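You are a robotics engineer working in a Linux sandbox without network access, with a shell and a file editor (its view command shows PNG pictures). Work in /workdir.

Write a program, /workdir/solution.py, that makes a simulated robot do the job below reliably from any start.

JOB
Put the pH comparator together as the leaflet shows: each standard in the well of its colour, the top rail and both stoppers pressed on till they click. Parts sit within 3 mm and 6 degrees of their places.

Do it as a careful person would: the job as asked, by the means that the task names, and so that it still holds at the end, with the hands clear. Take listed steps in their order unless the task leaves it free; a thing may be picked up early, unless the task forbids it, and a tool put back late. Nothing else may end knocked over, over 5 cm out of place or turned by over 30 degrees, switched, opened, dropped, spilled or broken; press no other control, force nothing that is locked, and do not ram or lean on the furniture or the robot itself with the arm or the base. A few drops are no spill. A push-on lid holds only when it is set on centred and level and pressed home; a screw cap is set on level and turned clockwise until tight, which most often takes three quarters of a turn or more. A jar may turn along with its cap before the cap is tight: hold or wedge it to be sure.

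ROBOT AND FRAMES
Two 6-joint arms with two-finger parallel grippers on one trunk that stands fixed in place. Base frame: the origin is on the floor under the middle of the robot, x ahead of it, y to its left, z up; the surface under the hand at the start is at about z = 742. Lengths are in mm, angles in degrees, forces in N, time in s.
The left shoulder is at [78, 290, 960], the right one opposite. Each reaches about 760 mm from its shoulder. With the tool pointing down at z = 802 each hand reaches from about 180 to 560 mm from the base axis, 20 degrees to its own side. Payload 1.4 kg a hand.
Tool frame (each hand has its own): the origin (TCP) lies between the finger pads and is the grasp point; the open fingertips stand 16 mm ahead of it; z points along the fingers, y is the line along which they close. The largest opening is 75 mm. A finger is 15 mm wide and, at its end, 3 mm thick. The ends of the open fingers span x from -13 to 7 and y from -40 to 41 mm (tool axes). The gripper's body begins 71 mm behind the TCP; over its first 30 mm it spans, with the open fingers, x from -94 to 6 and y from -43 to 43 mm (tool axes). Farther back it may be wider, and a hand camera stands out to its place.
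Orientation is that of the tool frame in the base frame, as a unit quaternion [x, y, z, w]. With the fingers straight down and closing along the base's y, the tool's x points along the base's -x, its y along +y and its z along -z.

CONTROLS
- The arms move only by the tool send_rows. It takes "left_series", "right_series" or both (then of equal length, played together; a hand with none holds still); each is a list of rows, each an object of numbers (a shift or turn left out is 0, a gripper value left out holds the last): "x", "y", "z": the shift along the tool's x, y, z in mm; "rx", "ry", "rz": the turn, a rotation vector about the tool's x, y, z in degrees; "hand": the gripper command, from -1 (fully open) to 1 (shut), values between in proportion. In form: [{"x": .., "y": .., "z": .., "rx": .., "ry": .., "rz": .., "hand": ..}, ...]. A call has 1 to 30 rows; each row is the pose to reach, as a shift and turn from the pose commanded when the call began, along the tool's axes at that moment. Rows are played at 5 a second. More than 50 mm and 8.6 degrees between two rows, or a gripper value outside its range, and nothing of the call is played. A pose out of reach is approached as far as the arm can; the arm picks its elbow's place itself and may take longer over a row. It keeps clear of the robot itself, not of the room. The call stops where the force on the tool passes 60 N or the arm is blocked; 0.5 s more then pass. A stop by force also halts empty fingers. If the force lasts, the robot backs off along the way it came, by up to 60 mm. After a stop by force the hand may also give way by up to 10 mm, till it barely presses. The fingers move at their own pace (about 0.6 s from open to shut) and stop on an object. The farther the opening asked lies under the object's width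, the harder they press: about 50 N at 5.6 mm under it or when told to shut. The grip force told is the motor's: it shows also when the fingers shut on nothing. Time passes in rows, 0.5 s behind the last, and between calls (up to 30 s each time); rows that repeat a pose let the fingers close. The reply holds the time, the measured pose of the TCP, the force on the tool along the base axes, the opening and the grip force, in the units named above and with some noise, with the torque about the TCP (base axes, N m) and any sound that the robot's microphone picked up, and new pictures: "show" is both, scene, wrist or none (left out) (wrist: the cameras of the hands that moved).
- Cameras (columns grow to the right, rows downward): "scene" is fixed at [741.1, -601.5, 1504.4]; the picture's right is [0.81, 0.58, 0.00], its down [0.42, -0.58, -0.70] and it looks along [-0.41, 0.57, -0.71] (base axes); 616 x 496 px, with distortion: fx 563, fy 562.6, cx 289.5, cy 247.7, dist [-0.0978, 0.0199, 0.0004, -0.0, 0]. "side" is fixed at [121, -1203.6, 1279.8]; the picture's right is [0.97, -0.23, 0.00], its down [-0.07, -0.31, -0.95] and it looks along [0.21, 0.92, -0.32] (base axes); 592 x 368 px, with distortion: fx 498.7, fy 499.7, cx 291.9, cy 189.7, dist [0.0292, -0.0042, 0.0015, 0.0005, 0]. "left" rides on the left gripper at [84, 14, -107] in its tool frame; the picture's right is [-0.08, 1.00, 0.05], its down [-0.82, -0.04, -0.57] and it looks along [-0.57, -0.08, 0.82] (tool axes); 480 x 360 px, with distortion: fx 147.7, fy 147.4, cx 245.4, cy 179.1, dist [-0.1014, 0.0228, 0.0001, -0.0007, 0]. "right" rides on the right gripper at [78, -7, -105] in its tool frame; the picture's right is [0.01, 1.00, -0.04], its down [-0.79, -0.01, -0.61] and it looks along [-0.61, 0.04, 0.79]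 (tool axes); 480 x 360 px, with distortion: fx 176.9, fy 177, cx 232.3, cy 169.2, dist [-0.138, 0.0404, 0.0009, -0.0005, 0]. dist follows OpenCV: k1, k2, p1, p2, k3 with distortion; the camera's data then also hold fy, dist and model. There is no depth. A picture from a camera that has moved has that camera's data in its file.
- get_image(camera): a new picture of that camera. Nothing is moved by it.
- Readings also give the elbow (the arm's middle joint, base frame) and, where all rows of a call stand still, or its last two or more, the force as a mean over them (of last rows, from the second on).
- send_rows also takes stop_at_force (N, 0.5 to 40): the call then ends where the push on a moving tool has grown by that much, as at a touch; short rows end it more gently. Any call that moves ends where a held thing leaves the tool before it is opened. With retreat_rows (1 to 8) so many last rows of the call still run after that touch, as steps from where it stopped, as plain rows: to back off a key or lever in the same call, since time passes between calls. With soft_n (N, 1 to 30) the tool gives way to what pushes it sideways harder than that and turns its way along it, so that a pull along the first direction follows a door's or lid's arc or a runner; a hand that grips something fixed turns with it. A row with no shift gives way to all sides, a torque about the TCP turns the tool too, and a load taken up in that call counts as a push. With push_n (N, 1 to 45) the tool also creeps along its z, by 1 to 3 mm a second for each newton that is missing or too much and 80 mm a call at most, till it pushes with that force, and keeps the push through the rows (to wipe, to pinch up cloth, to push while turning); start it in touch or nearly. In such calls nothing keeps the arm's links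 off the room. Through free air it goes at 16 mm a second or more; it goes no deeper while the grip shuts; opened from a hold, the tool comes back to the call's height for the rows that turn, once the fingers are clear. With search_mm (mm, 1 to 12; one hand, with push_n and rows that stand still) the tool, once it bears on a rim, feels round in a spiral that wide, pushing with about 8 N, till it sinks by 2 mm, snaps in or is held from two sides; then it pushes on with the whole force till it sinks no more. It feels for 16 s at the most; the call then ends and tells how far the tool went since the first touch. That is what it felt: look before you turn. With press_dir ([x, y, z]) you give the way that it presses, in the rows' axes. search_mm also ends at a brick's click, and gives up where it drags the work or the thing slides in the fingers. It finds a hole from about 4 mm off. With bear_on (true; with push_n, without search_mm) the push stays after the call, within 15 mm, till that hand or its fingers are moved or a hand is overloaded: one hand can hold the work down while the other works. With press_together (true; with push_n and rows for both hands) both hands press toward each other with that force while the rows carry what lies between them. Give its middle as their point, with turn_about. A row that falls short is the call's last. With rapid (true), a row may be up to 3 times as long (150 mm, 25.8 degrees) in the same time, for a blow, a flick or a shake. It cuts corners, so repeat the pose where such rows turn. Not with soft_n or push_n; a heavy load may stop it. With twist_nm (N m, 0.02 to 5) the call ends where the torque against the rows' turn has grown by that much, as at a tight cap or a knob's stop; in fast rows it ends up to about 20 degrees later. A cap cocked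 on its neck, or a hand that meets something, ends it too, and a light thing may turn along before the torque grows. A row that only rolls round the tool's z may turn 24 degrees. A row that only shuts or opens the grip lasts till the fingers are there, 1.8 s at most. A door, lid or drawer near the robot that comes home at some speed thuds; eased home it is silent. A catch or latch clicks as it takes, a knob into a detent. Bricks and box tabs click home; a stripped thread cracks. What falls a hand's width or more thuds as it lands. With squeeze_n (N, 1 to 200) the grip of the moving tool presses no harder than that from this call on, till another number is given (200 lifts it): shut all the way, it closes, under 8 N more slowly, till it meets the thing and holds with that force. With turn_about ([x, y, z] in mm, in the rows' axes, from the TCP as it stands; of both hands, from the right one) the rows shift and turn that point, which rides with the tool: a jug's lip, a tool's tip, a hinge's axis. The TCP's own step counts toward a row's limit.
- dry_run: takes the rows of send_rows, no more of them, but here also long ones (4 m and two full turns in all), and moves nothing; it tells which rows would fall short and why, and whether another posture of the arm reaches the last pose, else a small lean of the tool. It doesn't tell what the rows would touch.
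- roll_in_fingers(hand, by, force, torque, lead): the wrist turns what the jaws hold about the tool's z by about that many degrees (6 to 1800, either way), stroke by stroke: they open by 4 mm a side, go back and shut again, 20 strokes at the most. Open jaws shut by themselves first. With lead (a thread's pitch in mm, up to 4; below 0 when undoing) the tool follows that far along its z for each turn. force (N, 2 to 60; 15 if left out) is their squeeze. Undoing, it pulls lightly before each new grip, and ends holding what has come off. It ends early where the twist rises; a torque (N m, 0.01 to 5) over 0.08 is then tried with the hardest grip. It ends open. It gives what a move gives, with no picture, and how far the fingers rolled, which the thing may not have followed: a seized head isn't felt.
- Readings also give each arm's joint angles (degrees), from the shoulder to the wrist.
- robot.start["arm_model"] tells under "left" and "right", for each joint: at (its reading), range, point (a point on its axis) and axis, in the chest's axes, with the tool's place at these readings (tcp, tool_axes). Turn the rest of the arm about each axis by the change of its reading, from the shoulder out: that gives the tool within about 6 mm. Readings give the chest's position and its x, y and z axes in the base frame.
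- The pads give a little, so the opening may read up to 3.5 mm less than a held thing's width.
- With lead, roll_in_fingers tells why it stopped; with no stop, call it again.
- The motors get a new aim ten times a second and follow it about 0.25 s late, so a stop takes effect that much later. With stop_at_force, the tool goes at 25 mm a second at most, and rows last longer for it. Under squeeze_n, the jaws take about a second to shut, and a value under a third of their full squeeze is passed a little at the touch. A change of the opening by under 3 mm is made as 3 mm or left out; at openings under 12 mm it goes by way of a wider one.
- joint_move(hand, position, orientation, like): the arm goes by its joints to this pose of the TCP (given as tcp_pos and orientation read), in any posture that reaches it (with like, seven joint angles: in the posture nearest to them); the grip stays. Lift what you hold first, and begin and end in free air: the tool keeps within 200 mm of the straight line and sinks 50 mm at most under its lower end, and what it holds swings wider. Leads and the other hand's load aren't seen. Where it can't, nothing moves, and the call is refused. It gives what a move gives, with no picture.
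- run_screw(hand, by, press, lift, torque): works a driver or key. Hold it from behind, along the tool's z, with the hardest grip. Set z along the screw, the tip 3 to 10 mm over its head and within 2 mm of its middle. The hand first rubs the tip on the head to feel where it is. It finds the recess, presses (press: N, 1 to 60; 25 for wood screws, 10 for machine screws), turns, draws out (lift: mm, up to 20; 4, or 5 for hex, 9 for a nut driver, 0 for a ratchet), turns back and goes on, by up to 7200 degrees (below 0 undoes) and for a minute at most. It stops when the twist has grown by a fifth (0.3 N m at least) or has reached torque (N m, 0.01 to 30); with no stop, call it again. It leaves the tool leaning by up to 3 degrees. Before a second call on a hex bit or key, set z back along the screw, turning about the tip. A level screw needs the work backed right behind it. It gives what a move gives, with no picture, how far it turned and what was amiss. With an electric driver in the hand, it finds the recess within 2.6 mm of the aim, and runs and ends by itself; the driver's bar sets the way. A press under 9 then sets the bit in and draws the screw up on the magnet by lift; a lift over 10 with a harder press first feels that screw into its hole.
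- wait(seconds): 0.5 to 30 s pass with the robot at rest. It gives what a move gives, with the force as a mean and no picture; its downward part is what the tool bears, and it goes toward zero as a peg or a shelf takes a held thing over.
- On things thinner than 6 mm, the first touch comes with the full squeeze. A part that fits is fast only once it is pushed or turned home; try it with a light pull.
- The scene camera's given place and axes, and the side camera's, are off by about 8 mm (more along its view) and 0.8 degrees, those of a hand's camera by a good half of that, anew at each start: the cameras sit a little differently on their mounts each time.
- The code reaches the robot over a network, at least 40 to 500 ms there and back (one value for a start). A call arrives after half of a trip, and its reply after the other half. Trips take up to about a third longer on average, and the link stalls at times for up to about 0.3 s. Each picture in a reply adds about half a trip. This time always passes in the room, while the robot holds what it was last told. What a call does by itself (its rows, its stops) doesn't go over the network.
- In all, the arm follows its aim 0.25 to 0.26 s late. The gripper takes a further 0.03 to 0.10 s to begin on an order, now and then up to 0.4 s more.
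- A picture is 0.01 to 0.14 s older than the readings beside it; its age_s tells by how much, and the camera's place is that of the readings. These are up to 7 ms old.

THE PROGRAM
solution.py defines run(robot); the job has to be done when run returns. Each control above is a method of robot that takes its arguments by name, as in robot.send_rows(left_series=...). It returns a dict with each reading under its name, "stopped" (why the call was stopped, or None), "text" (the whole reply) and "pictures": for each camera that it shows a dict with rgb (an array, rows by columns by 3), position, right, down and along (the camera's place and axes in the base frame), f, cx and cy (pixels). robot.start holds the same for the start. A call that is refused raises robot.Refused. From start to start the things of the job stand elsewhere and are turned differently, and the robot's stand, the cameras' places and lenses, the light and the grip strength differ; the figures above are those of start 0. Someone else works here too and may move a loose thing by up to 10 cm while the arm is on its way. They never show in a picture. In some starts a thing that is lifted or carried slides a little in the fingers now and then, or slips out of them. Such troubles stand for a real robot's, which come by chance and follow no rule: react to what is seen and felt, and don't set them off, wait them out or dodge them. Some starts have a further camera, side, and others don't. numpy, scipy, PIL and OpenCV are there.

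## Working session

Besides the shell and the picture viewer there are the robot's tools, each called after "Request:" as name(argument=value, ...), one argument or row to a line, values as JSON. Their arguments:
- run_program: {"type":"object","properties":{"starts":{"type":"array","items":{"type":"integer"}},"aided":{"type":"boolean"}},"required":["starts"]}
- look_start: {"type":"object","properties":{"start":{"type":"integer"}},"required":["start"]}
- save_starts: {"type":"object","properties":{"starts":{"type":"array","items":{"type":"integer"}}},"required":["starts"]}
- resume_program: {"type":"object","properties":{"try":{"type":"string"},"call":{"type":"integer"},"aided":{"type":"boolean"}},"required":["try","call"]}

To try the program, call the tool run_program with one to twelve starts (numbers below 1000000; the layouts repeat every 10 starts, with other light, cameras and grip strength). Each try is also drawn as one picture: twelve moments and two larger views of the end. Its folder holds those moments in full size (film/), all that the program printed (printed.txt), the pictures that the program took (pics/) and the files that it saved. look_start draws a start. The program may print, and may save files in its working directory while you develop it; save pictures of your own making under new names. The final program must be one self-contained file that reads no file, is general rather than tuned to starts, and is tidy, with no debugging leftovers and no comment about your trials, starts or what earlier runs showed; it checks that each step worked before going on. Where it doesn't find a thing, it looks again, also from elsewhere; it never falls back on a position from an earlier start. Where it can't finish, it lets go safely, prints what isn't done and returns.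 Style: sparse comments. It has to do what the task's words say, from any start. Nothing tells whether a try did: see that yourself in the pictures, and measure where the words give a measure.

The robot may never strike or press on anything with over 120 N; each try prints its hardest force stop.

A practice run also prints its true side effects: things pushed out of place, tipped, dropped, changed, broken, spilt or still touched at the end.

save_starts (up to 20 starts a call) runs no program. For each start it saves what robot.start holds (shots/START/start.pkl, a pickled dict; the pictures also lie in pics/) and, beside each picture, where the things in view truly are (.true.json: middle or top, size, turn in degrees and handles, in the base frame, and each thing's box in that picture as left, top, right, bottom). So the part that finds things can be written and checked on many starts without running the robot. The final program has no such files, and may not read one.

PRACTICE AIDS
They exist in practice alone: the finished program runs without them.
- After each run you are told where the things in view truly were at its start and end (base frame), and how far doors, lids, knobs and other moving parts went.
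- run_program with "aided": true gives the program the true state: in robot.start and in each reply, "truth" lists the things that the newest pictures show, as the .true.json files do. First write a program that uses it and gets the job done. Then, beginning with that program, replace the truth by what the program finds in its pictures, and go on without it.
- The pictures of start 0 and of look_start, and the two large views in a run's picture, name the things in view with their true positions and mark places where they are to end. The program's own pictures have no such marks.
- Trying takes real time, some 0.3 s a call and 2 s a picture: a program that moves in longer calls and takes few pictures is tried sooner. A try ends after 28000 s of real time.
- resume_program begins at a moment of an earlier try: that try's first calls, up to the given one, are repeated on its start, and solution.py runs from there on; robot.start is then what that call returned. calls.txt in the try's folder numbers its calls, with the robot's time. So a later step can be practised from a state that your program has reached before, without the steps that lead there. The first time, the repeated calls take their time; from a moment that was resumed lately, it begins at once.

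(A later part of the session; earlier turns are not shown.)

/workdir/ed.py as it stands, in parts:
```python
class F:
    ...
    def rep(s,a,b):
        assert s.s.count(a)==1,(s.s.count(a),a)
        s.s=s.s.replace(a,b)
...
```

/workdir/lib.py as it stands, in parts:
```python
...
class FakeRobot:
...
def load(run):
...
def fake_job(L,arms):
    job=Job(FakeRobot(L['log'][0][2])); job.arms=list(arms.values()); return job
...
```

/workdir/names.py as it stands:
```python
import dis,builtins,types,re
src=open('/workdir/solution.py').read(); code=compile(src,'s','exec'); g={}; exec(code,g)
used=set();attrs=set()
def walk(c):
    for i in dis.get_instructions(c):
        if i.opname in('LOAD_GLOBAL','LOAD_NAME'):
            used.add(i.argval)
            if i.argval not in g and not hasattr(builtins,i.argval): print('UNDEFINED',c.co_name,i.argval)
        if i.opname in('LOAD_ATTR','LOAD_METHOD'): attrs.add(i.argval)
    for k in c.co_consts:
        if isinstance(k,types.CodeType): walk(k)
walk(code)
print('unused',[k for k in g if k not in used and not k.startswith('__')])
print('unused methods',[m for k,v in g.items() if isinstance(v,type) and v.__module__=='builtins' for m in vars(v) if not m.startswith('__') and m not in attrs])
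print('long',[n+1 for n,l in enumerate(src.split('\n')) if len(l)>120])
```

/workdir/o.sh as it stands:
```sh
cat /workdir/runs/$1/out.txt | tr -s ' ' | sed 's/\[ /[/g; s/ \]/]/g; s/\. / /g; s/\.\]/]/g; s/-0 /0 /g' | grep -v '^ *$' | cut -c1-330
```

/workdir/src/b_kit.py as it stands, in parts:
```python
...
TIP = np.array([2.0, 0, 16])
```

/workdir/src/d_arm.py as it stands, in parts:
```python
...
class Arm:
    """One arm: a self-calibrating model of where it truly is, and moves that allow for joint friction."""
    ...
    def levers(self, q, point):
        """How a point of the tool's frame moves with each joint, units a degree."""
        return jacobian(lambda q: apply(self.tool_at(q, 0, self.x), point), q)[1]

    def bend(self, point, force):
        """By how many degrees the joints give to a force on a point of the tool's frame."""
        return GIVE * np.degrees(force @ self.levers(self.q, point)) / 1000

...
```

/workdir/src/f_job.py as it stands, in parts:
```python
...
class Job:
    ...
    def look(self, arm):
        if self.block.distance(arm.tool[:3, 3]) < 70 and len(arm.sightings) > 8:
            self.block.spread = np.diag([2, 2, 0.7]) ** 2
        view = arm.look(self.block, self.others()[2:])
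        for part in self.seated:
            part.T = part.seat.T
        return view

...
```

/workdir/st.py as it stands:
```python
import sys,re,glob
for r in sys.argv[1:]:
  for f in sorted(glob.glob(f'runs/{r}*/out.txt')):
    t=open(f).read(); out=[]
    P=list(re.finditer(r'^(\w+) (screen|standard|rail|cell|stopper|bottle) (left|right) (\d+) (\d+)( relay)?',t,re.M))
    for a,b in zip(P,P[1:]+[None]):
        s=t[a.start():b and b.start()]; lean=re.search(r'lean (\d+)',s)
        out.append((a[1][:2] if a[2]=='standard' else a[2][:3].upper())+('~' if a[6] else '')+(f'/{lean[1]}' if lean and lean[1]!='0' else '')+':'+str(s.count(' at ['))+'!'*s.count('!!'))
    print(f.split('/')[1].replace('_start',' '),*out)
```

```bash
cd /workdir; export OMP_NUM_THREADS=1 OPENBLAS_NUM_THREADS=1; python3 - <<'E'
from ed import F
with F('f_job') as f:
    f.rep('''doubt, 0.05 * bool(x or y)) for x, y in shifts]''','''doubt, 0.012 * np.hypot(x, y)) for x, y in shifts]''')
    f.rep('''(part.round or moved < 4)''','''moved < (7 if part.round else 4)''')
E
sh fin.sh; python3 names.py; sh b.sh x_full; grep -n "def slide_block" -A22 src/f_job.py; cat > t30.py <<'E'
from lib import *
L,V,arms=load('runs/061_start1070'); job=fake_job(L,arms)
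arms={s:Arm(FakeRobot(L['log'][0][2]),s) for s in arms}
for d in L['views'][:22]:
    a=arms[d['side']]; a.q,a.lag,a.gap,a.kit=d['q'],d['lag'],d['gap'],d['kit']
    a.robot.get_image=lambda camera: L['log'][d['i']][2]
    v=job.look(a); print(d['side'],round(d['support'],2),round(v.support,2),len(a.whites),v.image.dtype,end=' | ')
print(a.levers(a.q,TIP)@a.bend(TIP,np.array([-2.8,0,0])))
E
python3 t30.py
```

```text
1985 solution.py
unused ['run']
unused methods []
long []
485:    def slide_block(self, point, dip, length, force):
486-        """Slide the block along its x with the fingertips, which start at a point of its frame and go down by dip."""
487-        way = np.sign(length) * self.block.T[:3, 0]
488-        try:
489-            arm = self.poke(point, self.others(), [(abs(length) + 7 * force) * way])
490-            start, low = self.block.T, shifted(arm.tool, -dip * UP)
491-            taut = shifted(low, arm.levers(arm.q, TIP) @ arm.bend(TIP, force * way))
492-            arm.move(low, taut, shifted(taut, abs(length) * way), pace=3)
493-            print('SLID', arm.side, round(180 - tilt(low)), length, (arm.tool - low)[:3, 3].round(1), arm.force, end=' ')  # DBG
494-            self.block.T = shifted(start, (arm.tool - low)[:3, 3] * [1, 1, 0] - 5 * way)
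495-            self.block.spread = np.diag([5, 5, 4]) ** 2
496-            arm.shift(-4 * way, 3)
497-            self.face_block((-100, 0, 220))
498-            self.drawn += offset(self.block.T, start)
499-        except Setback as setback:
500-            print(f"{self.block.name}: {setback}")
501-            self.face_block((-100, 0, 220))
502-        print('seen', offset(self.block.T, pose())[[0, 1, 5]].round(1))  # DBG
503-
504-    def draw_block(self):
505-        """Draw a block that stands at the edge of the arms' reach a little nearer."""
506-        waiting = [part for part in self.parts if part not in self.seated and part.T is not None]
507-        for dip, force in (16, 2.8), (20, 3.4), (24, 4):
left 0 0 0 float32 | left 0.7 0.7 1 float32 | left 0.72 0.72 2 float32 | left 0.64 0.64 3 float32 | left 0.62 0.62 4 float32 | left 0.76 0.76 5 float32 | left 0.67 0.67 6 float32 | left 0.7 0.7 7 float32 | left 0.68 0.68 8 float32 | right 0.57 0.57 1 float32 | right 0.59 0.59 2 float32 | right 0.57 0.57 3 float32 | right 0.51 0.51 4 float32 | right 0.63 0.63 5 float32 | right 0.59 0.59 6 float32 | right 0.61 0.61 7 float32 | right 0.67 0.68 8 float32 | right 0.4 0.41 8 float32 | right 0.59 0.59 8 float32 | right 0.57 0.57 8 float32 | right 0.54 0.55 9 float32 | right 0.55 0.55 10 float32 | [-19.17   0.89   0.27]
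```

Request:
run_program(
  starts=[1070,1079,1053,1035,1047,1088,1002,1031,1063,1096],
)

```text
start 1070: the program ran to its end; ended at 1451 s after 515 calls; force stops 0; side effects: none; picture: runs/062_start1070/film.png
truly, at the start (base frame, mm): green standard middle [468.0, 286.0, 780.0], turned -167.0 degrees; purple standard middle [301.0, 206.0, 780.0], turned 159.0 degrees; orange standard middle [352.0, 274.0, 780.0], turned -172.0 degrees; blue standard middle [295.0, 268.0, 780.0], turned -149.0 degrees; red standard middle [417.0, 218.0, 780.0], turned 113.0 degrees; teal standard middle [407.0, 254.0, 780.0], turned 72.0 degrees; yellow standard middle [359.0, 212.0, 780.0], turned 149.0 degrees; opal screen middle [332.0, -287.0, 779.0], turned -81.0 degrees; comparator cell middle [510.0, -260.0, 775.0], turned -117.0 degrees; comparator cell middle [464.0, -303.0, 775.0], turned -138.0 degrees; indicator bottle middle [545.0, -316.0, 778.0], turned 158.0 degrees; top rail middle [342.0, -24.0, 764.0], turned -86.0 degrees; cell stopper middle [365.0, -193.0, 760.0], turned -65.0 degrees; cell stopper middle [382.0, -99.0, 760.0], turned 8.0 degrees; brown work board middle [446.0, -28.0, 755.0], turned -84.0 degrees; comparator block middle [472.0, -25.0, 785.0], turned -84.0 degrees
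truly, at the end (base frame, mm): green standard middle [490.0, -24.0, 788.0], turned -158.0 degrees; purple standard middle [499.0, -116.0, 788.0], turned 99.0 degrees; orange standard middle [483.0, 37.0, 788.0], turned -134.0 degrees; blue standard middle [496.0, -85.0, 788.0], turned 141.0 degrees; red standard middle [480.0, 69.0, 788.0], turned 152.0 degrees; teal standard middle [493.0, -55.0, 788.0], turned 92.0 degrees; yellow standard middle [486.0, 6.0, 788.0], turned -162.0 degrees; opal screen middle [505.0, -22.0, 787.0], turned 96.0 degrees; comparator cell middle [447.0, -13.0, 783.0], turned -97.0 degrees; comparator cell middle [440.0, 49.0, 783.0], turned -98.0 degrees; indicator bottle middle [454.0, -98.0, 786.0], turned 178.0 degrees; top rail middle [490.0, -24.0, 821.0], turned -84.0 degrees; cell stopper middle [447.0, -13.0, 810.0], turned -65.0 degrees; cell stopper middle [440.0, 49.0, 810.0], turned 28.0 degrees
DONE cpu 158 pics 104

start 1079: the program ran to its end; ended at 1538 s after 545 calls; force stops 0; side effects: none; picture: runs/062_start1079/film.png
truly, at the start (base frame, mm): green standard middle [478.0, 34.0, 772.0], turned -117.0 degrees; purple standard middle [596.0, 16.0, 772.0], turned -5.0 degrees; orange standard middle [537.0, 25.0, 772.0], turned -94.0 degrees; blue standard middle [463.0, 88.0, 772.0], turned 154.0 degrees; red standard middle [603.0, 107.0, 772.0], turned 154.0 degrees; teal standard middle [665.0, 70.0, 772.0], turned -161.0 degrees; yellow standard middle [547.0, 89.0, 772.0], turned 173.0 degrees; opal screen middle [397.0, -474.0, 771.0], turned 81.0 degrees; comparator cell middle [465.0, -402.0, 767.0], turned -130.0 degrees; comparator cell middle [384.0, -369.0, 767.0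], turned -36.0 degrees; indicator bottle middle [458.0, -519.0, 770.0], turned -126.0 degrees; top rail middle [447.0, -191.0, 755.0], turned 76.0 degrees; cell stopper middle [392.0, -250.0, 751.0], turned -67.0 degrees; cell stopper middle [438.0, -483.0, 751.0], turned -135.0 degrees; brown work board middle [561.0, -236.0, 746.0], turned -99.0 degrees; comparator block middle [586.0, -240.0, 777.0], turned -99.0 degrees
truly, at the end (base frame, mm): green standard middle [594.0, -236.0, 780.0], turned -161.0 degrees; purple standard middle [590.0, -332.0, 780.0], turned -48.0 degrees; orange standard middle [597.0, -173.0, 780.0], turned -126.0 degrees; blue standard middle [592.0, -300.0, 780.0], turned 111.0 degrees; red standard middle [598.0, -141.0, 780.0], turned 131.0 degrees; teal standard middle [593.0, -268.0, 780.0], turned 156.0 degrees; yellow standard middle [595.0, -204.0, 780.0], turned 130.0 degrees; opal screen middle [610.0, -236.0, 779.0], turned -92.0 degrees; comparator cell middle [553.0, -219.0, 775.0], turned -103.0 degrees; comparator cell middle [555.0, -155.0, 775.0], turned 2.0 degrees; indicator bottle middle [548.0, -307.0, 778.0], turned -89.0 degrees; top rail middle [594.0, -237.0, 814.0], turned 88.0 degrees; cell stopper middle [555.0, -155.0, 803.0], turned -29.0 degrees; cell stopper middle [553.0, -219.0, 803.0], turned -79.0 degrees
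DONE cpu 235 pics 115

start 1053: the program ran to its end; ended at 1423 s after 539 calls; force stops 0; side effects: none; picture: runs/062_start1053/film.png
truly, at the start (base frame, mm): green standard middle [438.0, 276.0, 782.0], turned 120.0 degrees; purple standard middle [562.0, 246.0, 782.0], turned -86.0 degrees; orange standard middle [558.0, 306.0, 782.0], turned -140.0 degrees; blue standard middle [604.0, 336.0, 782.0], turned 45.0 degrees; red standard middle [486.0, 323.0, 782.0], turned -20.0 degrees; teal standard middle [496.0, 266.0, 782.0], turned -31.0 degrees; yellow standard middle [451.0, 239.0, 782.0], turned 77.0 degrees; opal screen middle [490.0, -255.0, 781.0], turned 107.0 degrees; comparator cell middle [543.0, -324.0, 777.0], turned 74.0 degrees; comparator cell middle [440.0, -342.0, 770.0], turned 47.0 degrees; indicator bottle middle [630.0, -398.0, 773.0], turned 150.0 degrees; top rail middle [501.0, 215.0, 760.0], turned 6.0 degrees; cell stopper middle [526.0, -164.0, 762.0], turned 165.0 degrees; cell stopper middle [425.0, -122.0, 755.0], turned -49.0 degrees; brown work board middle [583.0, 11.0, 758.0], turned -86.0 degrees; comparator block middle [607.0, 12.0, 786.0], turned -86.0 degrees
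truly, at the end (base frame, mm): green standard middle [607.0, 13.0, 789.0], turned 135.0 degrees; purple standard middle [622.0, -75.0, 789.0], turned -110.0 degrees; orange standard middle [597.0, 71.0, 789.0], turned -134.0 degrees; blue standard middle [616.0, -46.0, 789.0], turned 43.0 degrees; red standard middle [592.0, 100.0, 789.0], turned -14.0 degrees; teal standard middle [612.0, -17.0, 789.0], turned -35.0 degrees; yellow standard middle [602.0, 41.0, 789.0], turned 93.0 degrees; opal screen middle [622.0, 14.0, 788.0], turned 100.0 degrees; comparator cell middle [565.0, 21.0, 785.0], turned 110.0 degrees; comparator cell middle [556.0, 79.0, 785.0], turned 73.0 degrees; indicator bottle middle [579.0, -59.0, 787.0], turned 175.0 degrees; top rail middle [607.0, 13.0, 821.0], turned -80.0 degrees; cell stopper middle [565.0, 21.0, 811.0], turned -168.0 degrees; cell stopper middle [556.0, 79.0, 811.0], turned -63.0 degrees
DONE cpu 212 pics 114

start 1035: the program ran to its end; ended at 1237 s after 477 calls; force stops 0; side effects: none; picture: runs/062_start1035/film.png
truly, at the start (base frame, mm): green standard middle [335.0, 217.0, 783.0], turned 12.0 degrees; purple standard middle [400.0, 162.0, 783.0], turned -66.0 degrees; orange standard middle [457.0, 169.0, 783.0], turned -68.0 degrees; blue standard middle [463.0, 211.0, 783.0], turned -41.0 degrees; red standard middle [401.0, 203.0, 783.0], turned -50.0 degrees; teal standard middle [342.0, 155.0, 783.0], turned -113.0 degrees; yellow standard middle [507.0, 238.0, 783.0], turned 179.0 degrees; opal screen middle [404.0, -339.0, 782.0], turned 97.0 degrees; comparator cell middle [352.0, -188.0, 778.0], turned -4.0 degrees; comparator cell middle [509.0, -337.0, 778.0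], turned 38.0 degrees; indicator bottle middle [513.0, -471.0, 773.0], turned -177.0 degrees; top rail middle [398.0, -69.0, 766.0], turned 97.0 degrees; cell stopper middle [430.0, -306.0, 762.0], turned -54.0 degrees; cell stopper middle [536.0, -245.0, 762.0], turned 114.0 degrees; brown work board middle [492.0, -74.0, 758.0], turned -83.0 degrees; comparator block middle [517.0, -71.0, 787.0], turned -83.0 degrees
truly, at the end (base frame, mm): green standard middle [525.0, -70.0, 790.0], turned -39.0 degrees; purple standard middle [532.0, -163.0, 790.0], turned -119.0 degrees; orange standard middle [520.0, -10.0, 790.0], turned -40.0 degrees; blue standard middle [529.0, -132.0, 790.0], turned -95.0 degrees; red standard middle [517.0, 21.0, 790.0], turned -12.0 degrees; teal standard middle [527.0, -101.0, 790.0], turned -165.0 degrees; yellow standard middle [522.0, -40.0, 790.0], turned -173.0 degrees; opal screen middle [540.0, -69.0, 789.0], turned -85.0 degrees; comparator cell middle [482.0, -58.0, 785.0], turned 3.0 degrees; comparator cell middle [477.0, 3.0, 785.0], turned 76.0 degrees; indicator bottle middle [489.0, -143.0, 788.0], turned -150.0 degrees; top rail middle [524.0, -71.0, 823.0], turned -85.0 degrees; cell stopper middle [482.0, -58.0, 812.0], turned -16.0 degrees; cell stopper middle [477.0, 3.0, 812.0], turned -138.0 degrees
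DONE cpu 202 pics 103

start 1047: the program ran to its end; ended at 1345 s after 465 calls; force stops 0; side effects: none; picture: runs/062_start1047/film.png
truly, at the start (base frame, mm): green standard middle [472.0, 45.0, 768.0], turned 61.0 degrees; purple standard middle [528.0, 38.0, 768.0], turned 63.0 degrees; orange standard middle [472.0, 135.0, 768.0], turned -129.0 degrees; blue standard middle [396.0, 71.0, 768.0], turned 177.0 degrees; red standard middle [423.0, 113.0, 768.0], turned 40.0 degrees; teal standard middle [592.0, 92.0, 768.0], turned 168.0 degrees; yellow standard middle [533.0, 127.0, 768.0], turned 70.0 degrees; opal screen middle [355.0, -434.0, 767.0], turned 83.0 degrees; comparator cell middle [376.0, -578.0, 756.0], turned 18.0 degrees; comparator cell middle [423.0, -366.0, 764.0], turned -118.0 degrees; indicator bottle middle [483.0, -545.0, 766.0], turned -101.0 degrees; top rail middle [416.0, -106.0, 752.0], turned -83.0 degrees; cell stopper middle [324.0, -269.0, 741.0], turned 39.0 degrees; cell stopper middle [308.0, -523.0, 748.0], turned -28.0 degrees
truly, at the end (base frame, mm): green standard middle [546.0, -208.0, 776.0], turned 8.0 degrees; purple standard middle [534.0, -298.0, 776.0], turned 23.0 degrees; orange standard middle [553.0, -147.0, 776.0], turned -177.0 degrees; blue standard middle [538.0, -268.0, 776.0], turned 128.0 degrees; red standard middle [556.0, -117.0, 776.0], turned 0.0 degrees; teal standard middle [542.0, -238.0, 776.0], turned 128.0 degrees; yellow standard middle [549.0, -178.0, 776.0], turned 22.0 degrees; opal screen middle [561.0, -209.0, 775.0], turned -97.0 degrees; comparator cell middle [514.0, -127.0, 771.0], turned 58.0 degrees; comparator cell middle [506.0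, -188.0, 771.0], turned -97.0 degrees; indicator bottle middle [496.0, -271.0, 774.0], turned -73.0 degrees; top rail middle [545.0, -208.0, 808.0], turned -97.0 degrees; cell stopper middle [506.0, -188.0, 798.0], turned 69.0 degrees; cell stopper middle [514.0, -127.0, 798.0], turned 61.0 degrees; comparator block middle [529.0, -206.0, 773.0], turned -97.0 degrees; brown work board middle [503.0, -202.0, 744.0], turned -97.0 degrees
DONE cpu 226 pics 110

start 1088: the program ran to its end; ended at 1345 s after 530 calls; force stops 0; side effects: none; picture: runs/062_start1088/film.png
truly, at the start (base frame, mm): green standard middle [327.0, 181.0, 770.0], turned -56.0 degrees; purple standard middle [384.0, 240.0, 770.0], turned -79.0 degrees; orange standard middle [381.0, 202.0, 770.0], turned 115.0 degrees; blue standard middle [495.0, 237.0, 770.0], turned -127.0 degrees; red standard middle [440.0, 238.0, 770.0], turned 7.0 degrees; teal standard middle [329.0, 241.0, 770.0], turned 31.0 degrees; yellow standard middle [438.0, 178.0, 770.0], turned 2.0 degrees; opal screen middle [316.0, -298.0, 769.0], turned 89.0 degrees; comparator cell middle [522.0, -360.0, 766.0], turned 114.0 degrees; comparator cell middle [352.0, -267.0, 766.0], turned 4.0 degrees; indicator bottle middle [378.0, -491.0, 761.0], turned -137.0 degrees; top rail middle [340.0, -37.0, 755.0], turned 89.0 degrees; cell stopper middle [414.0, -346.0, 751.0], turned -151.0 degrees; cell stopper middle [307.0, -48.0, 751.0], turned 30.0 degrees; comparator block middle [461.0, -59.0, 775.0], turned -91.0 degrees; brown work board middle [437.0, -58.0, 746.0], turned -91.0 degrees
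truly, at the end (base frame, mm): green standard middle [480.0, -61.0, 778.0], turned -117.0 degrees; purple standard middle [477.0, -150.0, 778.0], turned -150.0 degrees; orange standard middle [482.0, -2.0, 778.0], turned 144.0 degrees; blue standard middle [478.0, -120.0, 778.0], turned -127.0 degrees; red standard middle [483.0, 28.0, 778.0], turned 27.0 degrees; teal standard middle [479.0, -91.0, 778.0], turned 90.0 degrees; yellow standard middle [481.0, -32.0, 778.0], turned 21.0 degrees; opal screen middle [495.0, -61.0, 777.0], turned 88.0 degrees; comparator cell middle [444.0, 14.0, 773.0], turned 164.0 degrees; comparator cell middle [441.0, -44.0, 773.0], turned -7.0 degrees; indicator bottle middle [438.0, -126.0, 776.0], turned -107.0 degrees; top rail middle [480.0, -61.0, 809.0], turned 88.0 degrees; cell stopper middle [441.0, -44.0, 799.0], turned -112.0 degrees; cell stopper middle [444.0, 14.0, 799.0], turned 59.0 degrees
DONE cpu 161 pics 106

start 1002: the program ran to its end; ended at 1450 s after 522 calls; force stops 0; side effects: none; picture: runs/062_start1002/film.png
truly, at the start (base frame, mm): green standard middle [553.0, 108.0, 766.0], turned 160.0 degrees; purple standard middle [452.0, 87.0, 766.0], turned 24.0 degrees; orange standard middle [503.0, 59.0, 766.0], turned -43.0 degrees; blue standard middle [510.0, 146.0, 766.0], turned -131.0 degrees; red standard middle [566.0, 144.0, 766.0], turned 142.0 degrees; teal standard middle [464.0, 126.0, 766.0], turned 79.0 degrees; yellow standard middle [608.0, 164.0, 766.0], turned -37.0 degrees; opal screen middle [436.0, -397.0, 766.0], turned 88.0 degrees; comparator cell middle [464.0, -494.0, 762.0], turned 161.0 degrees; comparator cell middle [416.0, -218.0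, 762.0], turned -73.0 degrees; indicator bottle middle [550.0, -542.0, 757.0], turned 23.0 degrees; top rail middle [453.0, -158.0, 751.0], turned 88.0 degrees; cell stopper middle [537.0, -327.0, 747.0], turned -16.0 degrees; cell stopper middle [486.0, -244.0, 747.0], turned 77.0 degrees; brown work board middle [561.0, -155.0, 742.0], turned -92.0 degrees; comparator block middle [585.0, -156.0, 771.0], turned -92.0 degrees
truly, at the end (base frame, mm): green standard middle [600.0, -152.0, 774.0], turned 118.0 degrees; purple standard middle [593.0, -242.0, 774.0], turned -39.0 degrees; orange standard middle [605.0, -93.0, 774.0], turned -85.0 degrees; blue standard middle [596.0, -213.0, 774.0], turned 177.0 degrees; red standard middle [608.0, -63.0, 774.0], turned 160.0 degrees; teal standard middle [598.0, -182.0, 774.0], turned 26.0 degrees; yellow standard middle [603.0, -123.0, 774.0], turned -49.0 degrees; opal screen middle [616.0, -153.0, 773.0], turned -95.0 degrees; comparator cell middle [567.0, -74.0, 769.0], turned -152.0 degrees; comparator cell middle [562.0, -135.0, 769.0], turned -75.0 degrees; indicator bottle middle [555.0, -216.0, 772.0], turned 50.0 degrees; top rail middle [601.0, -153.0, 806.0], turned -95.0 degrees; cell stopper middle [567.0, -74.0, 796.0], turned 102.0 degrees; cell stopper middle [562.0, -135.0, 796.0], turned 115.0 degrees
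DONE cpu 197 pics 105

start 1031: the program ran to its end; ended at 1513 s after 567 calls; force stops 0; side effects: none; picture: runs/062_start1031/film.png
truly, at the start (base frame, mm): green standard middle [527.0, 326.0, 770.0], turned -56.0 degrees; purple standard middle [563.0, 368.0, 770.0], turned 59.0 degrees; orange standard middle [464.0, 378.0, 770.0], turned 34.0 degrees; blue standard middle [519.0, 386.0, 770.0], turned -36.0 degrees; red standard middle [416.0, 311.0, 770.0], turned -153.0 degrees; teal standard middle [383.0, 365.0, 770.0], turned 88.0 degrees; yellow standard middle [472.0, 318.0, 770.0], turned -47.0 degrees; opal screen middle [482.0, -166.0, 769.0], turned 98.0 degrees; comparator cell middle [452.0, -141.0, 765.0], turned 152.0 degrees; comparator cell middle [546.0, -194.0, 765.0], turned 168.0 degrees; indicator bottle middle [604.0, -293.0, 761.0], turned 162.0 degrees; top rail middle [419.0, 170.0, 751.0], turned 108.0 degrees; cell stopper middle [674.0, -158.0, 750.0], turned -10.0 degrees; cell stopper middle [544.0, -299.0, 743.0], turned -167.0 degrees
truly, at the end (base frame, mm): green standard middle [589.0, 93.0, 777.0], turned -40.0 degrees; purple standard middle [610.0, 6.0, 777.0], turned 64.0 degrees; orange standard middle [575.0, 151.0, 777.0], turned 40.0 degrees; blue standard middle [603.0, 34.0, 777.0], turned -30.0 degrees; red standard middle [569.0, 180.0, 777.0], turned -127.0 degrees; teal standard middle [596.0, 64.0, 777.0], turned 62.0 degrees; yellow standard middle [582.0, 122.0, 777.0], turned -33.0 degrees; opal screen middle [604.0, 96.0, 776.0], turned 103.0 degrees; comparator cell middle [533.0, 156.0, 773.0], turned -172.0 degrees; comparator cell middle [547.0, 98.0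, 773.0], turned -155.0 degrees; indicator bottle middle [566.0, 19.0, 775.0], turned -162.0 degrees; top rail middle [589.0, 93.0, 809.0], turned 104.0 degrees; cell stopper middle [547.0, 98.0, 799.0], turned 26.0 degrees; cell stopper middle [533.0, 156.0, 799.0], turned -122.0 degrees
DONE cpu 158 pics 109

start 1063: the program ran to its end; ended at 1226 s after 493 calls; force stops 0; side effects: none; picture: runs/062_start1063/film.png
truly, at the start (base frame, mm): green standard middle [438.0, 276.0, 782.0], turned 120.0 degrees; purple standard middle [562.0, 246.0, 782.0], turned -86.0 degrees; orange standard middle [558.0, 306.0, 782.0], turned -140.0 degrees; blue standard middle [604.0, 336.0, 782.0], turned 45.0 degrees; red standard middle [486.0, 323.0, 782.0], turned -20.0 degrees; teal standard middle [496.0, 266.0, 782.0], turned -31.0 degrees; yellow standard middle [451.0, 239.0, 782.0], turned 77.0 degrees; opal screen middle [490.0, -255.0, 781.0], turned 107.0 degrees; comparator cell middle [543.0, -324.0, 777.0], turned 74.0 degrees; comparator cell middle [440.0, -342.0, 770.0], turned 47.0 degrees; indicator bottle middle [630.0, -398.0, 773.0], turned 150.0 degrees; top rail middle [501.0, 215.0, 760.0], turned 6.0 degrees; cell stopper middle [526.0, -164.0, 762.0], turned 165.0 degrees; cell stopper middle [425.0, -122.0, 755.0], turned -49.0 degrees
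truly, at the end (base frame, mm): green standard middle [603.0, 10.0, 789.0], turned 118.0 degrees; purple standard middle [622.0, -77.0, 789.0], turned -76.0 degrees; orange standard middle [590.0, 68.0, 789.0], turned -131.0 degrees; blue standard middle [615.0, -48.0, 789.0], turned 44.0 degrees; red standard middle [583.0, 96.0, 789.0], turned -11.0 degrees; teal standard middle [609.0, -19.0, 789.0], turned -33.0 degrees; yellow standard middle [596.0, 39.0, 789.0], turned 95.0 degrees; opal screen middle [617.0, 13.0, 788.0], turned 102.0 degrees; comparator cell middle [560.0, 16.0, 785.0], turned 113.0 degrees; comparator cell middle [548.0, 73.0, 785.0], turned 95.0 degrees; indicator bottle middle [578.0, -63.0, 787.0], turned 178.0 degrees; top rail middle [602.0, 10.0, 821.0], turned -78.0 degrees; cell stopper middle [560.0, 16.0, 811.0], turned -164.0 degrees; cell stopper middle [548.0, 73.0, 811.0], turned -70.0 degrees
DONE cpu 176 pics 103

start 1096: the program ran to its end; ended at 1156 s after 482 calls; force stops 0; side effects: none; picture: runs/062_start1096/film.png
truly, at the start (base frame, mm): green standard middle [330.0, 269.0, 782.0], turned -92.0 degrees; purple standard middle [356.0, 233.0, 782.0], turned -80.0 degrees; orange standard middle [288.0, 195.0, 782.0], turned -154.0 degrees; blue standard middle [288.0, 284.0, 782.0], turned 19.0 degrees; red standard middle [411.0, 215.0, 782.0], turned 111.0 degrees; teal standard middle [459.0, 315.0, 782.0], turned 42.0 degrees; yellow standard middle [402.0, 305.0, 782.0], turned 64.0 degrees; opal screen middle [381.0, -255.0, 781.0], turned 95.0 degrees; comparator cell middle [433.0, -367.0, 777.0], turned -125.0 degrees; comparator cell middle [563.0, -254.0, 777.0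], turned 128.0 degrees; indicator bottle middle [472.0, -406.0, 772.0], turned 41.0 degrees; top rail middle [348.0, -6.0, 765.0], turned 107.0 degrees; cell stopper middle [512.0, -152.0, 761.0], turned 18.0 degrees; cell stopper middle [412.0, -235.0, 761.0], turned 15.0 degrees; brown work board middle [462.0, 3.0, 757.0], turned -80.0 degrees; comparator block middle [486.0, 7.0, 786.0], turned -80.0 degrees
truly, at the end (base frame, mm): green standard middle [504.0, 10.0, 789.0], turned -32.0 degrees; purple standard middle [520.0, -81.0, 789.0], turned -130.0 degrees; orange standard middle [492.0, 70.0, 789.0], turned -74.0 degrees; blue standard middle [514.0, -50.0, 789.0], turned -41.0 degrees; red standard middle [487.0, 101.0, 789.0], turned 151.0 degrees; teal standard middle [509.0, -21.0, 789.0], turned 51.0 degrees; yellow standard middle [498.0, 40.0, 789.0], turned 74.0 degrees; opal screen middle [519.0, 12.0, 788.0], turned 100.0 degrees; comparator cell middle [450.0, 78.0, 784.0], turned -75.0 degrees; comparator cell middle [460.0, 18.0, 784.0], turned 169.0 degrees; indicator bottle middle [476.0, -66.0, 787.0], turned 71.0 degrees; top rail middle [503.0, 10.0, 822.0], turned -80.0 degrees; cell stopper middle [460.0, 18.0, 811.0], turned -12.0 degrees; cell stopper middle [450.0, 78.0, 811.0], turned 44.0 degrees
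DONE cpu 151 pics 102
```

```bash
cd /workdir; ls; cat fin.sh b.sh an.sh; mkdir -p dev/src_ctx12b; cp src/* dev/src_ctx12b/ 2>/dev/null; wc -l src/*; sh an.sh 062 | head -120
```

```text
__pycache__
an.sh
b.sh
bias.py
dev
dr.py
e.py
e2.py
ed.py
fin.sh
fit0.pkl
fl.py
lib.py
mk.py
mont.py
names.py
o.sh
ph.py
ph.sh
pics
pl.py
pr.py
rc.py
runs
shots
sl.py
solution.py
src
st.py
start0
t.py
t1.py
t10.py
t11.py
t12.py
t13.py
t14.py
t15.py
t16.py
t17.py
t18.py
t19.py
t2.py
t20.py
t21.py
t22.py
t23.py
t24.py
t25.py
t26.py
t27.py
t28.py
t29.py
t3.py
t30.py
t4.py
t5.py
t6.py
t7.py
t8.py
t9.py
tidy.py
tr.py
up.py
v
cd /workdir; cat src/[a-w]_*.py | grep -v '# DBG$' > solution.py; python3 -m py_compile solution.py; wc -l solution.py
cd /workdir; cat src/[a-w]_*.py src/${1:-x_exp}.py src/z_dev.py > solution.py; python3 -m py_compile solution.py
python3 st.py $1
for d in runs/$1*; do echo "== ${d#runs/} snaps $(grep -c 'heard: snap' $d/out.txt)"; sh o.sh ${d#runs/} | grep -oE '(!!|[a-z]+ [a-z]+: (it|the|no)|[a-z]+ hand:|found|heard: [^s]|regrip|Stopped|Not in|Trace).*' | cut -c1-90 | uniq -c | head -${2:-12} | tr -s ' ' | tr '\n' '|'; echo; done
   197 src/a_geom.py
    49 src/b_kit.py
   206 src/c_vis.py
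   250 src/c_wfind.py
   419 src/d_arm.py
   250 src/e_plan.py
   637 src/f_job.py
    14 src/x_exp.py
     1 src/x_full.py
    18 src/x_noise.py
    22 src/x_press.py
     9 src/x_res.py
    55 src/z_dev.py
  2127 total
062 1002 SCR:1 pu:1 bl:1 te:1 gr:1 ye:2 or:1 re:1 RAI:1 CEL:1 CEL:1 STO:1 STO:1 BOT:1
062 1031 SCR:5 pu:2 bl:1 te:2 gr:1 ye:1 or:1 re:1 RAI/3:1 CEL:1 CEL:1 STO:1 STO:1 BOT:1
062 1035 SCR:1 pu:1 bl:1 te:1 gr:1 ye:1 or:1 re:1 RAI:1 CEL:1 CEL:1 STO:1 STO:1 BOT:1
062 1047 SCR:1 pu:1 bl:1 te:1 gr:1 ye:2 or:1 re:1 RAI:0 RAI:1 CEL:1 CEL:1 STO:1 STO:1 BOT:1
062 1053 SCR/3:2 pu:1 bl:1 te:1 gr:1 ye:1 or:1 re:1 RAI/6:1 CEL:1 CEL:0 CEL:1 STO:1 STO:1 BOT:1
062 1063 SCR:1 pu:1 bl:1 te:1 gr:1 ye:1 or:1 re:1 RAI/3:1 CEL:1 CEL:1 STO:1 STO:1 BOT:1
062 1070 SCR:1 pu:1 bl:2 te:2 gr:1 ye:1 or:1 re:1 RAI:1 CEL:1 CEL:1 STO:1 STO:1 BOT:1
062 1079 SCR:1 pu:1 bl:1 te~:1 te:1 gr:1 ye:1 or:1 re:1 RAI:3 CEL:1 CEL:1 STO:1 STO:1 BOT:1
062 1088 SCR:1 pu:1 bl:3 te:1 gr:1 ye:1 or:1 re:2 RAI/3:1 CEL:1 CEL:3 STO:1 STO:1 BOT:1
062 1096 SCR:1 pu:1 bl:1 te:2 gr:1 ye:1 or:1 re:1 RAI:1 CEL:1 CEL:1 STO:1 STO:1 BOT:1
== 062_start1002 snaps 3

== 062_start1031 snaps 3
 1 regrip [2.2 -4.7 -0.6 0.9 0.7 -0.2] |
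== 062_start1035 snaps 3

== 062_start1047 snaps 3
 1 top rail: it isn't where it was| 1 found [-117 20 12] 0 14|
== 062_start1053 snaps 3
 1 outer cell: it isn't where it was| 1 found [-207 -346 16] 0 0|
== 062_start1063 snaps 3

== 062_start1070 snaps 3

== 062_start1079 snaps 3
 1 found [-157 299 29] 0 0|
== 062_start1088 snaps 3

== 062_start1096 snaps 3
```

```bash
cd /workdir; sh fin.sh; python3 names.py; grep -n 'DBG\|truth\|open(\|imwrite\|pickle' solution.py; grep -n '#' solution.py | head -60; cp solution.py dev/final_d.py
```

```text
1985 solution.py
unused ['run']
unused methods []
long []
28:# ---------------------------------------------------------------- geometry
198:# ---------------------------------------------------------------- the kit
202:# The mouths of the racks' holes and, with their radii, those of the wider sockets in the cell holder and the block.
206:# Points on the white strip in front of the wells.
210:# The racks, cell holder, rail rests and screen clips that are part of the board.
238:# Heights at which a part may come to rest on the parts that were put in before it.
241:# The finger's outline, station by station: z, x from, x to, thickness (tool frame, mm).
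247:# ---------------------------------------------------------------- pictures
453:# ---------------------------------------------------------------- finding parts
652:        # On its back, or propped on its pins and an edge.
678:        # It may also lean in the mouth of its seat or in a socket that is too wide for it.
703:# ---------------------------------------------------------------- arms
778:# An arm's unknowns: joint zeros, backlash, sag, link lengths, camera mount, stand and the kit's scale.
784:# How far each joint trails its command, in degrees: by itself, and more for each N m that it bears.
786:# How far each joint gives to a N m, and the share of the arm's weight that the motors leave unborne.
806:        # The camera sees freely from its picture's top edge to the fingertips; gaze is the angle halfway.
868:    # -- seeing
924:    # -- moving
932:            # A quick bend of the elbow reads as a force on the tool.
991:            # A load is swung round level; where the wrist can't do that, it is raised by as much as it dips.
1119:# ---------------------------------------------------------------- planning
1121:# For each kind: the height that the fingers reach down from, and how deep under it they may pinch.
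1125:# Where on its rests or the racks the rail can lie on its side with room under it for a finger, and its yaw there.
1127:# Degrees that the block turns for each unit that it is slid and each unit that the fingers are off its middle.
1195:    # A rail on its side is held in another way from its other end.
1249:    # A bar that enters leaning is let go at the opening and pushed upright.
1368:# ---------------------------------------------------------------- the job
1370:# The parts in the leaflet's order: name, where its foot ends, and the height of the opening it enters.
1378:# A part that is pressed down slips the way that the hand leans, so it is aimed short by this much.
1380:# Where to aim, try by try, when a part doesn't go in: along the way that the hand leans, and across it.
1385:# The share of its edges that a part must show to count as seen in its seat.
1387:# Pale parts count for more the paler they look: the height to look at, and what an empty seat shows there at most.
1408:        # A stopper that has dipped into its cell would draw the cell up with it.
1509:    # -- finding things
1564:        # A stopper and the lower half of a cell look alike, so these two kinds compete for their places.
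1626:    # -- carrying
1721:            # A touch well over the opening shows that the part has slid in the fingers.
1739:        # A part let go askew needs room to fall level past the lower finger.
1782:    # -- pressing and pushing
```

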